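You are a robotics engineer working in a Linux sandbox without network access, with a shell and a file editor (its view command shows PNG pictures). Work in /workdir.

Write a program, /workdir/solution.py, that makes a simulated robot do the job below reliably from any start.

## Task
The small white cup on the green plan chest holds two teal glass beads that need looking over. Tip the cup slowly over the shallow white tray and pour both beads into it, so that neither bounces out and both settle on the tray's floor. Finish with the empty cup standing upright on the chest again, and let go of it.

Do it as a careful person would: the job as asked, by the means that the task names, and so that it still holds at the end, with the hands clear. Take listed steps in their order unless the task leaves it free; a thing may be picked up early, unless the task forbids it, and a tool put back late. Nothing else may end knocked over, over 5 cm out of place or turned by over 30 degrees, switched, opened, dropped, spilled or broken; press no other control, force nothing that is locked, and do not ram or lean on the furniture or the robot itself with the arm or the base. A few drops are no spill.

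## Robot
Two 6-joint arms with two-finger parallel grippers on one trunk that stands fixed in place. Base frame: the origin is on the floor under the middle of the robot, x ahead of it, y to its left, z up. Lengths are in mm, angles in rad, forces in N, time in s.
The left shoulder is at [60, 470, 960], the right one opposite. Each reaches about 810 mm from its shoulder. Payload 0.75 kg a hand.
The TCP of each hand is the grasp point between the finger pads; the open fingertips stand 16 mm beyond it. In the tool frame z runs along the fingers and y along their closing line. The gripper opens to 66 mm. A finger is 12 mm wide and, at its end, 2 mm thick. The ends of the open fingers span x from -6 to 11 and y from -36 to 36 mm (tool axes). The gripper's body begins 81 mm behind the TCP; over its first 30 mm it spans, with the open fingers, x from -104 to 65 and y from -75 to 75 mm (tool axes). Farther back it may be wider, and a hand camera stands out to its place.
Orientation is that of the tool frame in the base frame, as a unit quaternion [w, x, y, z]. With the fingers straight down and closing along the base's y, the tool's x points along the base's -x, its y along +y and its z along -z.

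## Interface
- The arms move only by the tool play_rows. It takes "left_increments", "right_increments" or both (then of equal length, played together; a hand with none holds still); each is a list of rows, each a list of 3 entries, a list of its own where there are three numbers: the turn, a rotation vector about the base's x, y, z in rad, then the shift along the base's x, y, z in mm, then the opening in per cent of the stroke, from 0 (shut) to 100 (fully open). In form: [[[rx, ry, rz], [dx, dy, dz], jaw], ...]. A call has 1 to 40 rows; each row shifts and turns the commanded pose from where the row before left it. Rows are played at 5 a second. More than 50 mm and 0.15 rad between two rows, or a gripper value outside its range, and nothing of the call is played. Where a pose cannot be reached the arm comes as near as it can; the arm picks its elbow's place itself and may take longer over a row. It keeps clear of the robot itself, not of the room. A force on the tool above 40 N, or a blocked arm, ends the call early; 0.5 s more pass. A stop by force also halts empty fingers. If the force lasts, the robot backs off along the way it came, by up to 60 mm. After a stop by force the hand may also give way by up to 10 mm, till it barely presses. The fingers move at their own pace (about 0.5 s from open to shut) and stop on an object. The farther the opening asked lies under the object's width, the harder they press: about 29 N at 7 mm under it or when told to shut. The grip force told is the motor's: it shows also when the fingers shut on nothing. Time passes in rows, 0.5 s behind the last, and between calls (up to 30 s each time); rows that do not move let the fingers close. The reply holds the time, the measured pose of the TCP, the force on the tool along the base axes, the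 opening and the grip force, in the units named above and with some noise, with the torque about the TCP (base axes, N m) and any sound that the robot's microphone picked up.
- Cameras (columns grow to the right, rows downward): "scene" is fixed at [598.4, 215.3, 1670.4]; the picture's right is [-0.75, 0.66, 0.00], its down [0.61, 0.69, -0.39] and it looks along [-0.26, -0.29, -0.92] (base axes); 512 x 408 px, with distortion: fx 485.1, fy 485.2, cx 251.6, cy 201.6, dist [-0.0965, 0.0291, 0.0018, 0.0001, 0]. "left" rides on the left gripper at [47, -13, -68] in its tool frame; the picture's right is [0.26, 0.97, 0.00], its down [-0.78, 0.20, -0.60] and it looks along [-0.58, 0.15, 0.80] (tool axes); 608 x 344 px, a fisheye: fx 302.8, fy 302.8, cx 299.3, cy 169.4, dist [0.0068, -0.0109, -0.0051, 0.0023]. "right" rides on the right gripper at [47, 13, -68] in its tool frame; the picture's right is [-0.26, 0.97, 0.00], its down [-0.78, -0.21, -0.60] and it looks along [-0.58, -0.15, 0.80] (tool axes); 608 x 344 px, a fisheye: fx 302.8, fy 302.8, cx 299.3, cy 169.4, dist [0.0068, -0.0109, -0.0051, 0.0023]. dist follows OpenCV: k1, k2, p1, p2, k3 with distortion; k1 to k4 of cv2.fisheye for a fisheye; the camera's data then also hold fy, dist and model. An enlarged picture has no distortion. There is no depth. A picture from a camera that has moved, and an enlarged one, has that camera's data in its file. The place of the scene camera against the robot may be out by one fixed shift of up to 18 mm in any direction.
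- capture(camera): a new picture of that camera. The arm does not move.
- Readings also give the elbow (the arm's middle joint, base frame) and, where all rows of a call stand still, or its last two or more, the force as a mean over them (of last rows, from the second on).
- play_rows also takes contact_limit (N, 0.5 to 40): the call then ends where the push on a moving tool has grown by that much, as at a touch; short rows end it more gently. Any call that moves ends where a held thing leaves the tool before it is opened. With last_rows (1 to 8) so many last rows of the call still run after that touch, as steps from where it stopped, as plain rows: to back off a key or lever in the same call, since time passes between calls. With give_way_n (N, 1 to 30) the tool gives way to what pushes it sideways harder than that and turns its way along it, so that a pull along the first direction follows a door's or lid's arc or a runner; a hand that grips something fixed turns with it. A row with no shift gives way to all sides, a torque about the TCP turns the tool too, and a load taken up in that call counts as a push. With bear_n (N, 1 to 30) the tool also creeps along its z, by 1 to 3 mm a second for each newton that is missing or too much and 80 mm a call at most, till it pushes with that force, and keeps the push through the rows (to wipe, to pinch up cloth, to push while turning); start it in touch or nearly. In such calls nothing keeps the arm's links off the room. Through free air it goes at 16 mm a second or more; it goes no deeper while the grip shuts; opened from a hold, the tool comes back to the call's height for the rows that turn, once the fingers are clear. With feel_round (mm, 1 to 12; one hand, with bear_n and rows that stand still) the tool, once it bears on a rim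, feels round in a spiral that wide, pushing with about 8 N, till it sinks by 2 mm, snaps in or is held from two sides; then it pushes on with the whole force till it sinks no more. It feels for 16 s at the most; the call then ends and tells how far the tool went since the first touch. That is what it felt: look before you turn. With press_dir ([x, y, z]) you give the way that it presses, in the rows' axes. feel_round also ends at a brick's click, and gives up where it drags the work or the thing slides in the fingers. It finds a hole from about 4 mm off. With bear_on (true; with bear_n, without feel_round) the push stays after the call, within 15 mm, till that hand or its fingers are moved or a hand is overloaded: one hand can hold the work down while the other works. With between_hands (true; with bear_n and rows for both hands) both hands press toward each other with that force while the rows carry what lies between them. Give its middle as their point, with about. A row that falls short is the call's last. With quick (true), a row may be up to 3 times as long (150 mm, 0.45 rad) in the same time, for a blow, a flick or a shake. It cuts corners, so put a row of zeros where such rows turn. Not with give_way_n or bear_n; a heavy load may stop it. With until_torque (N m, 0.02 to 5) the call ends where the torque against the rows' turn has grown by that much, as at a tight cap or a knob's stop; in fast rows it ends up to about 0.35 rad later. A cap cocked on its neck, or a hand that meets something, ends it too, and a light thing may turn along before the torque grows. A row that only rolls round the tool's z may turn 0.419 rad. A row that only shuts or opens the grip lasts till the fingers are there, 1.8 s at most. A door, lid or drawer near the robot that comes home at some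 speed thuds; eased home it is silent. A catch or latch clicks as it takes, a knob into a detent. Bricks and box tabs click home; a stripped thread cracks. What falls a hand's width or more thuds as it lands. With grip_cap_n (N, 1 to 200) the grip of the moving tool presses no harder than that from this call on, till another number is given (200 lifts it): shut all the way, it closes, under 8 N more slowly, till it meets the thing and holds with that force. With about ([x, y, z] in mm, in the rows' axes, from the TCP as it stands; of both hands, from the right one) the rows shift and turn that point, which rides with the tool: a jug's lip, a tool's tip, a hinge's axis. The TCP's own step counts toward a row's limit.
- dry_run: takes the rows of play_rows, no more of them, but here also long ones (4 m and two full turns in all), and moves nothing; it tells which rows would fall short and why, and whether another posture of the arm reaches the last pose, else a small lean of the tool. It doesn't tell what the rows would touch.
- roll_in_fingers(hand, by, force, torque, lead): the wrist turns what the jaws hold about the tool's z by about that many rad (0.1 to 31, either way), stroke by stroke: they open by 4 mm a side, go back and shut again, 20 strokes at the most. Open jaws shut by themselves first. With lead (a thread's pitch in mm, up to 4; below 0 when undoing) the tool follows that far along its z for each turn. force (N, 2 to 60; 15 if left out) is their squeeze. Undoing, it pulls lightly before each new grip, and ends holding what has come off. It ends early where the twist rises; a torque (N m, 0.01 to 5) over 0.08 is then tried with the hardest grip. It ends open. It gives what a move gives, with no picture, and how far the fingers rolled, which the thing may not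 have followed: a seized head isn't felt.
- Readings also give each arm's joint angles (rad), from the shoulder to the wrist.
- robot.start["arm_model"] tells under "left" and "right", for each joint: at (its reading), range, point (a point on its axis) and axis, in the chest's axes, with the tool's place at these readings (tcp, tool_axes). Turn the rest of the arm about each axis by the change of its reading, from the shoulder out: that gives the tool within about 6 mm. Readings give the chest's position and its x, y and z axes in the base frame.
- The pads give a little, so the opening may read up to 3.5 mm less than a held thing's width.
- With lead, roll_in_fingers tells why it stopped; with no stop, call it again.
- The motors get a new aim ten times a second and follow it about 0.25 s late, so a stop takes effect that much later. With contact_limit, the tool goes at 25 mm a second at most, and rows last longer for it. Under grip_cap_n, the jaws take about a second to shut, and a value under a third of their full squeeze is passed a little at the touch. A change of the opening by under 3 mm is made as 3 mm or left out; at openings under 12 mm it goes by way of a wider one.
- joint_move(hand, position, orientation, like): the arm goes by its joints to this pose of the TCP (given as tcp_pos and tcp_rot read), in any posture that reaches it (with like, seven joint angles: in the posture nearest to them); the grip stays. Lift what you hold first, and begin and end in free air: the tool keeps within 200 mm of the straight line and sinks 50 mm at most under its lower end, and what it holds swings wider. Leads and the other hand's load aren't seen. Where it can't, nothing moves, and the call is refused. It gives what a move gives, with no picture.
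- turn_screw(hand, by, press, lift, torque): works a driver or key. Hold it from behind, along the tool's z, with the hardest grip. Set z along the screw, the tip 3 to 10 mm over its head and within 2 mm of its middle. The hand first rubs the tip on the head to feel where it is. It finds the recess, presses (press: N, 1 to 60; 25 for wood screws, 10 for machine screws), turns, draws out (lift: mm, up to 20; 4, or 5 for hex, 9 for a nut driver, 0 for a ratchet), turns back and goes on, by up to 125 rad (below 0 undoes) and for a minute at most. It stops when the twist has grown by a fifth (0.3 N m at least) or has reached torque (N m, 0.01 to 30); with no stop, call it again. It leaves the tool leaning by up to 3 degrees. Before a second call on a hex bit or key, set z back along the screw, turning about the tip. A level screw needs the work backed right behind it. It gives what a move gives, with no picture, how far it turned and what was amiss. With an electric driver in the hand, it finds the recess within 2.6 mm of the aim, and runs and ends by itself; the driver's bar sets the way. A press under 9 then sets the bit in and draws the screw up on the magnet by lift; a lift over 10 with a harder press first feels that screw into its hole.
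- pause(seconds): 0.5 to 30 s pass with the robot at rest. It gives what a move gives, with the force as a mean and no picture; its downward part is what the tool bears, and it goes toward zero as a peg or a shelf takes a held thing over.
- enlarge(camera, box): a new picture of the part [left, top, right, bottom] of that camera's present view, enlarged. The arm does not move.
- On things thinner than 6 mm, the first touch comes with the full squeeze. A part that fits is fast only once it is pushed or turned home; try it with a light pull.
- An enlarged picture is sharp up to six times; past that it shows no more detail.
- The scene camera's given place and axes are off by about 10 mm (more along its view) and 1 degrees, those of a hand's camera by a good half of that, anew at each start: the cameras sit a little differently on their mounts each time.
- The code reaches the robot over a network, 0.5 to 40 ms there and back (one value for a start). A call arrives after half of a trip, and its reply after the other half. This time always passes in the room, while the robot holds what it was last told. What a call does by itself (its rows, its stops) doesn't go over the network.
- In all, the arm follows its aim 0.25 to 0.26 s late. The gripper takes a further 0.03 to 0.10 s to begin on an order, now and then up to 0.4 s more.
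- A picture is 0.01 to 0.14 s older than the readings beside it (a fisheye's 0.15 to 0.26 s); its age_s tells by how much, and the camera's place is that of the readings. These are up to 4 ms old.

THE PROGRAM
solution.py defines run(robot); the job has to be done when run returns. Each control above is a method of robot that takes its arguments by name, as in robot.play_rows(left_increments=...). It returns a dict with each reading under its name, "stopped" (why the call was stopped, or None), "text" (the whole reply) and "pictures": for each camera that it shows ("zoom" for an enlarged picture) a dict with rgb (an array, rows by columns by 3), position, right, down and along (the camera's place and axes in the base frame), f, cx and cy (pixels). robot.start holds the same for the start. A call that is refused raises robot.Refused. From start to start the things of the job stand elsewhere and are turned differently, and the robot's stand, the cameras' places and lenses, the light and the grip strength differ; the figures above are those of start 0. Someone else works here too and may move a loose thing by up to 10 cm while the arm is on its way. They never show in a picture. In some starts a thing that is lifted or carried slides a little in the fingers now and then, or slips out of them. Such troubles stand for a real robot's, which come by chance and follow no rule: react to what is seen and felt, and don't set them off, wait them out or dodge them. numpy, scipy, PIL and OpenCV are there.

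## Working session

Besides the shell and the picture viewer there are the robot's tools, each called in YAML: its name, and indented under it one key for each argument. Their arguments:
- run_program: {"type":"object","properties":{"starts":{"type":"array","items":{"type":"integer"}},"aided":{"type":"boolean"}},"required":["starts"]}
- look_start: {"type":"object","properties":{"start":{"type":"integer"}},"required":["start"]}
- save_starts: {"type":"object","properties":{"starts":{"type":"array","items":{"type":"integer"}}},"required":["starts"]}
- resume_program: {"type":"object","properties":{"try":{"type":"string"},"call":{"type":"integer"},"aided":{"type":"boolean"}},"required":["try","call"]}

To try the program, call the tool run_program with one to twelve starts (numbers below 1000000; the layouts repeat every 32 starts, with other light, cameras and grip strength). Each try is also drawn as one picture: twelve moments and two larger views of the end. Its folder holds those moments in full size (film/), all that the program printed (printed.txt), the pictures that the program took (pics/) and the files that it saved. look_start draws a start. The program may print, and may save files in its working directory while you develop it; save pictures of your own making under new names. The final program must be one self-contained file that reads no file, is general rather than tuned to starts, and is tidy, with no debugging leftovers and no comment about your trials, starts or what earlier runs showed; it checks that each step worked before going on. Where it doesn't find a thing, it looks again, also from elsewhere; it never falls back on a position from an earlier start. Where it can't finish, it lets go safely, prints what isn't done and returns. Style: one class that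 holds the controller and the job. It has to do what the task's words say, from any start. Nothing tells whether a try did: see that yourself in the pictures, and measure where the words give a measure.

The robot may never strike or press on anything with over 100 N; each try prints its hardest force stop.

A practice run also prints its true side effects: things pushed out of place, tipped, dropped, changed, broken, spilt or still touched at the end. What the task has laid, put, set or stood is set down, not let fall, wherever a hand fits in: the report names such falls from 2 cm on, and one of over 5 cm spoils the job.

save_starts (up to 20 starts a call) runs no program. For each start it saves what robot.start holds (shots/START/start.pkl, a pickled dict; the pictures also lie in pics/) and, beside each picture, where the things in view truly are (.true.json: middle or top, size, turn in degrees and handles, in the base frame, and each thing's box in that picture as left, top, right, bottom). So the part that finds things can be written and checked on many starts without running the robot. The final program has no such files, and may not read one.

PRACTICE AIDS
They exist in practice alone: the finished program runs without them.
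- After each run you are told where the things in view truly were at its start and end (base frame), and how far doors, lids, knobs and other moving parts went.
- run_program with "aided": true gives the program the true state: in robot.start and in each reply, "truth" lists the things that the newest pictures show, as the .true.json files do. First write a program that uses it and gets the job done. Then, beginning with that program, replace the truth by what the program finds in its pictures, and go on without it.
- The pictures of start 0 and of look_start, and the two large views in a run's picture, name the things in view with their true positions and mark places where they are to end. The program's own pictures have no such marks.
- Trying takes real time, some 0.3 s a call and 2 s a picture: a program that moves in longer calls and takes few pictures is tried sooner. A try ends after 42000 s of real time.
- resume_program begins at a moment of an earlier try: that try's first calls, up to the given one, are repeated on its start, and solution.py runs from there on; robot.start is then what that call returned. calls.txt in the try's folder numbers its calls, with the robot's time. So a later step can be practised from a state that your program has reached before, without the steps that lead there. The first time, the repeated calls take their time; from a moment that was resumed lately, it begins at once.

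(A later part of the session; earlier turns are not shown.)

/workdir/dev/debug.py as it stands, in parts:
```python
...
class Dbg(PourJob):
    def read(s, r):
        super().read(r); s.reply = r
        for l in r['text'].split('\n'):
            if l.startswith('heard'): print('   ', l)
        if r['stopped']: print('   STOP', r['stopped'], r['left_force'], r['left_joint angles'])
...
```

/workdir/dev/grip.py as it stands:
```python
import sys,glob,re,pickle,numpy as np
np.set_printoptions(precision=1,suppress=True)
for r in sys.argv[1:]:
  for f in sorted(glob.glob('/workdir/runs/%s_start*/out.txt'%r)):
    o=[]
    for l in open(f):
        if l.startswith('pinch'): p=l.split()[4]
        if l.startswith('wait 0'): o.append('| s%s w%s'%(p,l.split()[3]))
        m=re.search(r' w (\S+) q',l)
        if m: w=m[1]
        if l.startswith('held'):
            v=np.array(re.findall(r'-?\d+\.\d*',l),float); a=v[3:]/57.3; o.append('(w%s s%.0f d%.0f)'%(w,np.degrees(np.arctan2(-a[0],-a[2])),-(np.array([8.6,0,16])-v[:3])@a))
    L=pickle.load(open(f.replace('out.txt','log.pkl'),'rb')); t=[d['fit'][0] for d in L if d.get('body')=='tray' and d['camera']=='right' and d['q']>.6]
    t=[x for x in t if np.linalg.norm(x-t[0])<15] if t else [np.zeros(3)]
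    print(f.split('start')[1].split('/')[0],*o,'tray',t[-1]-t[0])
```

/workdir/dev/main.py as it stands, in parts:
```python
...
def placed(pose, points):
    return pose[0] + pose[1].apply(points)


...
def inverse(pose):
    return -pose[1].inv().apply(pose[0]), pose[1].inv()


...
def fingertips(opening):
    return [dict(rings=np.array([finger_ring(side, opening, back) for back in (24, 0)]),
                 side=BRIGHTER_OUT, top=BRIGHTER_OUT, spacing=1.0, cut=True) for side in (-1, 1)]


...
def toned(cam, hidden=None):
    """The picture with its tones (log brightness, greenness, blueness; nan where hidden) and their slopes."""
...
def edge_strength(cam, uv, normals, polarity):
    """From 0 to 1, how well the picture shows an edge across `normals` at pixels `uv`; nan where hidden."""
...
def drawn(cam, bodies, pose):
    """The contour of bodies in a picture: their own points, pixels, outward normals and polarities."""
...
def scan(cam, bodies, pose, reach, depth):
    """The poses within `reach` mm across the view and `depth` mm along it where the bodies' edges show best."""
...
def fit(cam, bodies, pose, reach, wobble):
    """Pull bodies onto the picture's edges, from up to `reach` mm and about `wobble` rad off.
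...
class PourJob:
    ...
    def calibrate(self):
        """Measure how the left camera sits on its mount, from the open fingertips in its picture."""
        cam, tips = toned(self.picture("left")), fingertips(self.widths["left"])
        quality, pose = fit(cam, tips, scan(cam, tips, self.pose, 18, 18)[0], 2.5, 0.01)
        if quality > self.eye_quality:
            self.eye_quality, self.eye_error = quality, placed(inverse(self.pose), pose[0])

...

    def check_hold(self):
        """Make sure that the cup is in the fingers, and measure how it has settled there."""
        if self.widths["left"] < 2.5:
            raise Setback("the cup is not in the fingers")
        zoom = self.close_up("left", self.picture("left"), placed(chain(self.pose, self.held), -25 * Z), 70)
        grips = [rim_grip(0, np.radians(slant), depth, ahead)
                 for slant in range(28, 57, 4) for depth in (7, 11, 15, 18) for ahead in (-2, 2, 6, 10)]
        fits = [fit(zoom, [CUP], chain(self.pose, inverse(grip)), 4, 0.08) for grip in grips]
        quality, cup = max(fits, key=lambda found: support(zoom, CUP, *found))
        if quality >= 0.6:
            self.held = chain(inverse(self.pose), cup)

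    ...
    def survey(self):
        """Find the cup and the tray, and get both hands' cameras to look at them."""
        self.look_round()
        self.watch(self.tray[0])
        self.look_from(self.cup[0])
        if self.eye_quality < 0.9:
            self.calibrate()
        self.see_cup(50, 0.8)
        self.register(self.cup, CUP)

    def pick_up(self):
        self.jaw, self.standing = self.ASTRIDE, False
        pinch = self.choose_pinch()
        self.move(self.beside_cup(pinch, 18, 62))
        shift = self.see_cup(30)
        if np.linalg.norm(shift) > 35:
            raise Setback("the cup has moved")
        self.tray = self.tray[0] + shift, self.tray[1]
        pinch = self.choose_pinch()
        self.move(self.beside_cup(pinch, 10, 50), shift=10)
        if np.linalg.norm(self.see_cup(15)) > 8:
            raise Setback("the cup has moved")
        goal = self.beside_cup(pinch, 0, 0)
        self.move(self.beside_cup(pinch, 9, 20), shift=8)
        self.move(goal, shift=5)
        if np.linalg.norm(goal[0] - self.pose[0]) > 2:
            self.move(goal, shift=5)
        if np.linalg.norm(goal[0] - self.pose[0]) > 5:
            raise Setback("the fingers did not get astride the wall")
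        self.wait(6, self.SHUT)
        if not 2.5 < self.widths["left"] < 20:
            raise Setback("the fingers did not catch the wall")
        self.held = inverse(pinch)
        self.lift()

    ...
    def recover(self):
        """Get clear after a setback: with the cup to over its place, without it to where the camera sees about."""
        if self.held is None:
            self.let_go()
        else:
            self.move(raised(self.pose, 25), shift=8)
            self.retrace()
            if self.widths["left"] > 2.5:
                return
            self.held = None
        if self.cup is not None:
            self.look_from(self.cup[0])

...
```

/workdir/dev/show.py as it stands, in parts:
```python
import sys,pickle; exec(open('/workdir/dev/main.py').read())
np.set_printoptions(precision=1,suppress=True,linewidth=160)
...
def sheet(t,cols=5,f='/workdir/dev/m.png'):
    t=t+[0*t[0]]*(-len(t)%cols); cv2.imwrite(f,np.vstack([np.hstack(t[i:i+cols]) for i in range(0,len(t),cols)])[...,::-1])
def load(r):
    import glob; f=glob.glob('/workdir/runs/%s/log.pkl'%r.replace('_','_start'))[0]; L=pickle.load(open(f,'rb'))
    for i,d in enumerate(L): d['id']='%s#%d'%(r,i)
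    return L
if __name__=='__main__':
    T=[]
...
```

View /workdir/dev/m.png

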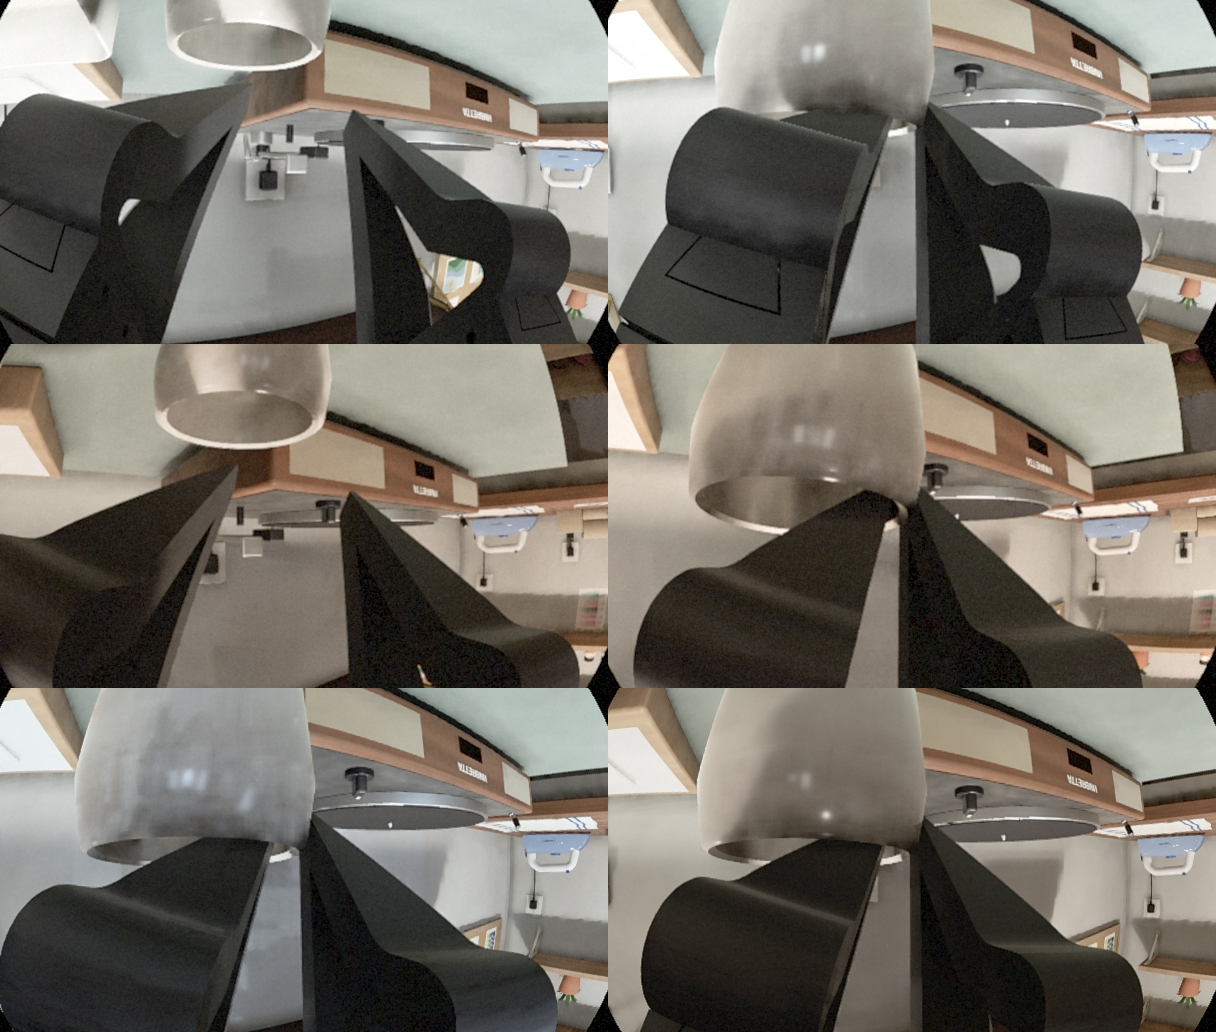

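```bash
cd /workdir; python - <<'E'
import glob,re,numpy as np
R=[]
for f in glob.glob('runs/01[3-7]*/out.txt'):
    for l in open(f):
        m=re.search(r'mv t\d+ (\S+) .* F (\d+) w \S+ q \[\s*(-?\d+)\.\s+(-?\d+)\.\s+(-?\d+)\.',l)
        if m: R.append((int(m[2]),int(m[3]),int(m[5]),m[1]))
A=np.array([r[:3] for r in R])
for a in range(40,80,4):
    k=(A[:,1]>=a)&(A[:,1]<a+4)
    if k.any(): print(a,k.sum(),np.percentile(A[k,0],[50,90,100]))
print(sorted(R,reverse=True)[:12])
E
grep -h STOP runs/0*/out.txt | cut -c1-200; grep -h ^cal runs/01[3-7]*/out.txt | sort | awk '{printf "%s; ", $0}'; python dev/grip.py 013 014 016 | grep -E "s5[0-9] w"
```

```text
40 1 [13. 13. 13.]
44 9 [25.  31.8 35. ]
48 27 [26.  31.4 34. ]
52 73 [21.  29.6 31. ]
56 57 [25. 29. 30.]
60 105 [18. 27. 31.]
64 162 [19. 25. 29.]
68 109 [20. 24. 27.]
72 78 [19.5 23.  27. ]
76 62 [18. 21. 26.]
[(35, 44, 88, 'look_from<survey'), (34, 49, 36, 'set_down'), (32, 49, 34, 'retrace<pour'), (32, 48, 31, 'retrace<pour'), (31, 61, 33, 'let_go<set_down'), (31, 55, 71, 'retrace<recover'), (31, 53, 43, 'set_down'), (31, 51, 86, 'look_from<survey'), (31, 47, 50, 'set_down'), (30, 59, 45, 'let_go<set_down'), (30, 58, 47, 'let_go<set_down'), (30, 56, 71, 'retrace<recover')]
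   STOP stopped in row 5 (left hand): the held thing left the tool; the commanded pose is now the measured one [9.0, -7.4, 1.1] [0.597, 0.773, 0.0, 1.143, -0.602, 0.522, 0.586]
   STOP stopped in row 5 (left hand): the held thing left the tool; the commanded pose is now the measured one [10.6, -6.0, 1.7] [0.545, 0.824, 0.0, 1.035, -0.59, 0.576, 0.559]
   STOP stopped in row 6 (left hand): the held thing left the tool; the commanded pose is now the measured one [6.4, -2.2, 1.3] [0.471, 0.911, 0.0, 0.869, -0.552, 0.586, 0.508]
cal 0.87 [ 3.6 -5.8  1.2]; cal 0.91 [-5.7 -1.3 11. ]; cal 0.92 [-4.2  3.4  3.6]; cal 0.94 [-5.6  3.1 -1.6]; cal 0.96 [ 4.2 -3.6 -5.2]; cal 0.97 [-6.9  0.9  4.4]; cal 0.98 [ 1.7 -0.2 -3. ]; cal 0.98 [-0.9  1.8  3.7]; cal 0.98 [-1.1 -1.5  1. ]; cal 0.98 [-1.4 -3.  -4.5]; cal 0.98 [-10.7   2.8  10.7]; cal 0.98 [-11.7  -0.7   6.4]; cal 0.98 [-2.3 -1.3 -1.2]; cal 0.98 [-2.4 -0.6  0.3]; cal 0.98 [-2.5 -4.6  7.4]; cal 0.98 [-3.4 -2.3 -6.5]; cal 0.98 [-3.4 -5.4 -1.5]; cal 0.98 [-3.5  7.8  7.6]; cal 0.98 [-3.6 -5.3 -1.6]; cal 0.98 [-5.4 -0.4 12.1]; cal 0.98 [-8.1 -1.  -1.9]; cal 0.98 [0.9 1.8 1.5]; cal 0.98 [10.5  3.3 -9. ]; cal 0.99 [ 0.4 -3.3  1.6]; cal 0.99 [ 0.5 -3.9 -0.5]; cal 0.99 [ 3.   5.6 -2.9]; cal 0.99 [ 3.7 -0.6 -7.3]; cal 0.99 [ 4.3 -2.8 -6.1]; cal 0.99 [ 4.4 -2.8 -6.2]; cal 0.99 [ 6.6 -3.9 -8.5]; cal 0.99 [ 6.7 -3.9 -8.6]; cal 0.99 [-0.7  1.5 -8.5]; cal 0.99 [-10.7   2.8   8.1]; cal 0.99 [-4.1 -1.6 -0.9]; cal 1.00 [ 0.1  5.  -3.2]; cal 1.00 [ 1.8 -4.1  1.5]; cal 1.00 [ 3.2  1.5 -5.3]; cal 1.00 [-1.2 -2.7 -5.3]; 85 | s54 w8.0 (w6.8 s48 d10) (w6.8 s57 d7) (w6.8 s48 d10) tray [ 0.4 -0.1 -0.1]
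94 | s54 w8.2 (w6.8 s46 d10) (w6.8 s48 d10) (w6.8 s47 d11) tray [-0.   0.  -0.2]
130 | s50 w7.0 (w4.3 s48 d12) (w4.3 s49 d11) tray [ 0.1 -0.1 -0.2]
143 | s48 w10.2 | s48 w8.0 | s52 w6.4 | s58 w6.1 (w2.9 s54 d7) (w2.9 s53 d7) (w2.9 s53 d1) tray [-0.  -0.2 -0.1]
```

```bash
cd /workdir; grep ^cal runs/017*/out.txt; cat > dev/t_cal.py <<'E'
import sys,glob; exec(open('/workdir/dev/show.py').read().split("if __name__")[0])
T=[]
for n in sys.argv[1:]:
    d=[d for d in load(n) if d['tag'].startswith('see_cup<survey')][0]; cam=toned(d['raw']); tips=fingertips(66)
    out=[]
    for s in scan(cam,tips,d['pose'],18,18):
        q,p=fit(cam,tips,s,2.5,0.01); out.append((q,p)); print(n,'%.2f'%q,placed(inverse(d['pose']),s[0]),placed(inverse(d['pose']),p[0]))
    im=cv2.resize((255*(cam['rgb']/255.)**.6).astype(np.uint8),None,fx=2,fy=2,interpolation=cv2.INTER_CUBIC)
    for (q,p),col in zip(out[:2],((255,0,0),(0,255,0))):
        for u in drawn(cam,tips,p)[1]: cv2.circle(im,tuple((2*u+.5).round().astype(int)),1,col,-1)
    T.append(im[60:460])
sheet(T,1)
E
python dev/t_cal.py 017_160 017_164 017_172
```

```text
runs/017_start156/out.txt:cal 0.98 [-10.7   2.8  10.7]
runs/017_start157/out.txt:cal 0.98 [-8.1 -1.  -1.9]
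runs/017_start160/out.txt:cal 0.87 [ 3.6 -5.8  1.2]
runs/017_start164/out.txt:cal 0.98 [-3.4 -2.3 -6.5]
runs/017_start172/out.txt:cal 0.91 [-5.7 -1.3 11. ]
runs/017_start178/out.txt:cal 0.98 [ 1.7 -0.2 -3. ]
runs/017_start181/out.txt:cal 0.99 [-4.1 -1.6 -0.9]
runs/017_start190/out.txt:cal 1.00 [-1.2 -2.7 -5.3]
017_160 0.98 [ 1.1 -2.2  7.5] [ 1.1 -2.7  8.8]
017_160 0.91 [ 3.7 -4.6  0.4] [ 3.4 -5.8  1.2]
017_160 0.87 [  7.   -3.  -10.4] [  7.1  -2.9 -10.5]
017_160 0.86 [ 4.5 -0.7 -6.2] [ 5.3  0.1 -4.5]
017_164 0.98 [-3.8 -2.  -5.5] [-3.8 -2.1 -6.3]
017_164 0.98 [ -1.5  -1.3 -10.4] [-3.8 -2.1 -6.3]
017_164 0.98 [-5.8 -2.3 -0.5] [-3.8 -2.1 -6.3]
017_164 0.61 [-12.7  -5.5  11.1] [-9.6 -5.   5.6]
017_172 0.93 [-6.2 -0.6 11.6] [-6.  -1.2 11.1]
017_172 0.84 [-1.4  0.4 -1.1] [-1.3  1.5 -1.8]
017_172 0.93 [-4.2 -0.3  6.6] [-6.  -1.2 11.1]
017_172 0.84 [ 0.4 -1.3 -5.8] [ 0.5 -1.3 -7.6]
```

View /workdir/dev/m.png

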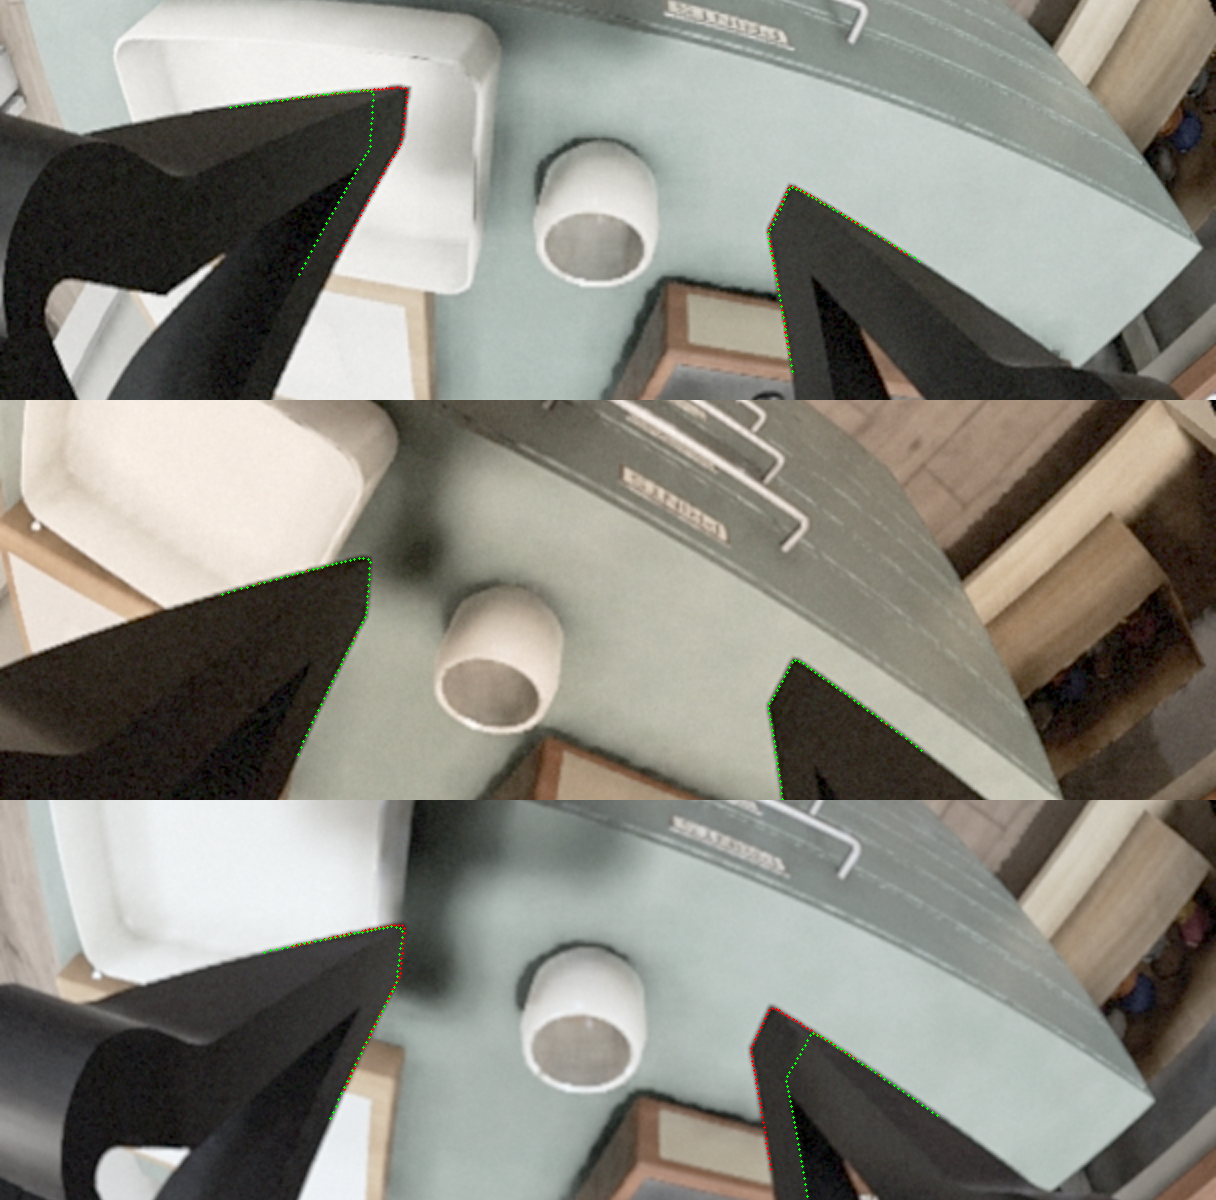

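```bash
cd /workdir; cat > dev/t_cal2.py <<'E'
import sys,glob,time; exec(open('/workdir/dev/show.py').read().split("if __name__")[0])
from multiprocessing import Pool
def strength(cam,tips,p):
    _,uv,n,pol=drawn(cam,tips,p); return np.nanmean(edge_strength(cam,uv,n,pol))
def job(n):
    L=[d for d in load(n) if d['tag'].startswith('see_cup<survey')]
    if not L: return None
    d=L[0]; cam=toned(d['raw']); tips=fingertips(66); rng=np.random.default_rng(0); out=[]
    for k in range(5):
        g=(d['pose'][0]+rng.normal(size=3)*1.5,d['pose'][1]); t=time.time()
        c=[]
        for s in scan(cam,tips,g,18,18):
            q,p=fit(cam,tips,s,2.5,0.01); c.append((q,strength(cam,tips,p),placed(inverse(d['pose']),p[0])))
        out.append(c)
    return n,out,time.time()-t
if __name__=='__main__':
    N=[f.split('/')[-2].replace('start','') for f in sorted(glob.glob('/workdir/runs/01[3-7]_start*/log.pkl'))]
    with Pool(2) as P: R=[r for r in P.map(job,N) if r]
    for n,out,t in R:
        allc=[c for o in out for c in o]; b=max(allc,key=lambda c:c[1]); other=[c for c in allc if np.linalg.norm(c[2]-b[2])>2]
        e=lambda key:max(np.linalg.norm(max(o,key=key)[2]-b[2]) for o in out)
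        print(n,'q %.2f s %.2f'%b[:2],b[2],'other q %.2f s %.2f'%(max([c[0] for c in other]+[0]),max([c[1] for c in other]+[0])),'err first %.1f byq %.1f bys %.1f'%(max(np.linalg.norm(o[0][2]-b[2]) for o in out),e(lambda c:c[0]),e(lambda c:c[1])),'%.1fs'%t)
E
OMP_NUM_THREADS=1 python dev/t_cal2.py
```

```text
013_33 q 0.98 s 0.92 [10.3  3.4 -9.1] other q 0.89 s 0.73 err first 7.6 byq 0.0 bys 0.0 0.7s
013_46 q 1.00 s 0.92 [ 3.4 -0.5 -7.4] other q 0.89 s 0.79 err first 0.0 byq 0.0 bys 0.0 0.7s
013_51 q 0.95 s 0.88 [-11.    2.9   8.2] other q 0.87 s 0.74 err first 0.0 byq 0.0 bys 0.0 0.7s
013_59 q 0.98 s 0.91 [ 0.2 -3.2 -0.8] other q 0.88 s 0.80 err first 0.0 byq 0.0 bys 0.0 0.7s
013_63 q 0.98 s 0.92 [-2.6 -0.5  0.3] other q 0.90 s 0.81 err first 0.0 byq 0.0 bys 0.0 0.7s
013_76 q 0.98 s 0.93 [-1.5 -3.1 -4.6] other q 0.69 s 0.64 err first 0.0 byq 0.0 bys 0.0 0.7s
013_85 q 0.99 s 0.91 [ 1.6 -4.1  1.3] other q 0.84 s 0.78 err first 0.0 byq 0.0 bys 0.0 0.7s
013_94 q 0.98 s 0.92 [-2.6 -1.1 -1.3] other q 0.91 s 0.80 err first 0.0 byq 0.0 bys 0.0 0.7s
014_130 q 0.98 s 0.91 [ 6.3 -3.8 -8.5] other q 0.85 s 0.73 err first 0.0 byq 0.0 bys 0.0 0.7s
014_131 q 0.98 s 0.91 [-12.   -0.7   6.3] other q 0.85 s 0.79 err first 0.0 byq 0.0 bys 0.0 0.7s
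014_133 q 0.99 s 0.92 [-3.9 -5.  -1.2] other q 0.91 s 0.79 err first 0.0 byq 0.0 bys 0.0 0.7s
014_134 q 0.98 s 0.92 [-5.7 -0.4 12.1] other q 0.89 s 0.81 err first 0.0 byq 0.0 bys 0.0 0.7s
014_135 q 0.97 s 0.86 [-1.3  1.9  3.9] other q 0.91 s 0.77 err first 0.0 byq 0.0 bys 0.0 0.7s
014_136 q 0.99 s 0.92 [ 0.2 -3.3  1.5] other q 0.91 s 0.82 err first 0.0 byq 0.0 bys 0.0 0.7s
014_137 q 0.98 s 0.91 [0.7 2.1 1.3] other q 0.81 s 0.76 err first 0.0 byq 0.0 bys 0.0 0.7s
014_138 q 0.98 s 0.91 [-0.1  5.5 -3.3] other q 0.88 s 0.77 err first 0.0 byq 0.0 bys 0.0 0.7s
014_141 q 0.98 s 0.91 [-1.5 -1.5  1. ] other q 0.81 s 0.75 err first 0.0 byq 0.0 bys 0.0 0.7s
014_143 q 0.99 s 0.89 [ 4.  -2.9 -6. ] other q 0.82 s 0.70 err first 0.0 byq 0.0 bys 0.0 0.7s
014_144 q 0.95 s 0.87 [-6.   3.3 -1.5] other q 0.88 s 0.77 err first 0.0 byq 0.0 bys 0.0 0.7s
014_145 q 0.95 s 0.91 [-7.1  1.   4.1] other q 0.90 s 0.81 err first 0.0 byq 0.0 bys 0.0 0.7s
016_130 q 1.00 s 0.92 [ 5.9 -3.7 -8.3] other q 0.84 s 0.75 err first 0.0 byq 0.0 bys 0.0 0.6s
016_133 q 1.00 s 0.91 [-4.2 -5.2 -1.5] other q 0.88 s 0.79 err first 0.0 byq 0.0 bys 0.0 0.6s
016_143 q 0.98 s 0.90 [ 4.  -2.9 -6.5] other q 0.77 s 0.68 err first 0.0 byq 0.0 bys 0.0 0.7s
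016_146 q 0.98 s 0.89 [ 3.9 -3.5 -5.3] other q 0.71 s 0.63 err first 0.0 byq 0.0 bys 0.0 0.7s
016_148 q 0.98 s 0.92 [-2.6 -4.6  7.1] other q 0.90 s 0.81 err first 0.0 byq 0.0 bys 0.0 0.7s
016_150 q 1.00 s 0.92 [ 2.8  5.6 -3.1] other q 0.88 s 0.78 err first 0.0 byq 0.0 bys 0.0 0.7s
016_151 q 0.95 s 0.87 [-4.9  3.2  3.7] other q 0.88 s 0.79 err first 0.0 byq 0.0 bys 0.0 0.7s
016_152 q 0.98 s 0.91 [-3.7  7.8  7.5] other q 0.85 s 0.79 err first 0.0 byq 0.0 bys 0.0 0.7s
016_153 q 0.99 s 0.92 [ 2.2  2.  -5.3] other q 0.85 s 0.78 err first 0.0 byq 0.0 bys 0.0 0.7s
016_154 q 0.99 s 0.92 [-0.9  1.6 -8.1] other q 0.88 s 0.80 err first 0.0 byq 0.0 bys 0.0 0.7s
017_156 q 0.98 s 0.92 [-10.8   2.8  10.6] other q 0.90 s 0.80 err first 0.0 byq 0.0 bys 0.0 0.7s
017_157 q 0.98 s 0.92 [-8.4 -0.9 -1.9] other q 0.91 s 0.79 err first 0.0 byq 0.0 bys 0.0 0.7s
017_160 q 0.98 s 0.91 [ 1.1 -2.7  8.8] other q 0.91 s 0.83 err first 0.0 byq 0.0 bys 0.0 0.7s
017_164 q 0.98 s 0.91 [-3.8 -2.1 -6.3] other q 0.84 s 0.76 err first 0.0 byq 0.0 bys 0.0 0.6s
017_172 q 0.93 s 0.83 [-6.  -1.2 11.1] other q 0.84 s 0.73 err first 0.0 byq 0.0 bys 0.0 0.6s
017_178 q 0.98 s 0.88 [ 1.5 -0.2 -3. ] other q 0.87 s 0.75 err first 0.0 byq 0.0 bys 0.0 0.7s
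017_181 q 0.99 s 0.92 [-4.4 -1.4 -1. ] other q 0.91 s 0.82 err first 0.0 byq 0.0 bys 0.0 0.7s
017_190 q 0.99 s 0.93 [-1.5 -2.4 -5.3] other q 0.92 s 0.81 err first 0.0 byq 0.0 bys 0.0 0.7s
```

```bash
cd /workdir; python - <<'E'
s=open('dev/main.py').read()
s=s.replace('''        quality, pose = fit(cam, tips, scan(cam, tips, self.pose, 18, 18)[0], 2.5, 0.01)
''','''        starts = [start for depth in (16, 20) for start in scan(cam, tips, self.pose, 20, depth)]
        quality, pose = max((fit(cam, tips, start, 2.5, 0.01) for start in starts), key=lambda found: found[0])
''')
s=s.replace("if self.eye_quality < 0.9:","if self.eye_quality < 0.95:")
s=s.replace('''        if self.widths["left"] < 2.5:
''','''        if not self.pinching():
''')
s=s.replace('''        if not 2.5 < self.widths["left"] < 20:
''','''        if not self.pinching():
''')
s=s.replace('''            if self.widths["left"] > 2.5:
''','''            if self.pinching():
''')
s=s.replace('''    def check_hold(self):''','''    def pinching(self):
        """Whether the shut fingers stand apart by about the cup's wall, less what their pads give."""
        return 0.8 < self.widths["left"] < 20

    def check_hold(self):''')
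open('dev/main.py','w').write(s)
E
grep -n "2\.5" dev/main.py; cat dev/main.py dev/debug.py > solution.py; python -c "import solution"
```

```text
328:    for span in np.geomspace(max(reach * scale, 2.5), max(0.6 * scale, 2.0), 7):
377:    step, oblong = 2.5, body is TRAY
599:        quality, pose = max((fit(cam, tips, start, 2.5, 0.01) for start in starts), key=lambda found: found[0])
816:            self.move(raised(rest, -depth), shift=2.5)
```

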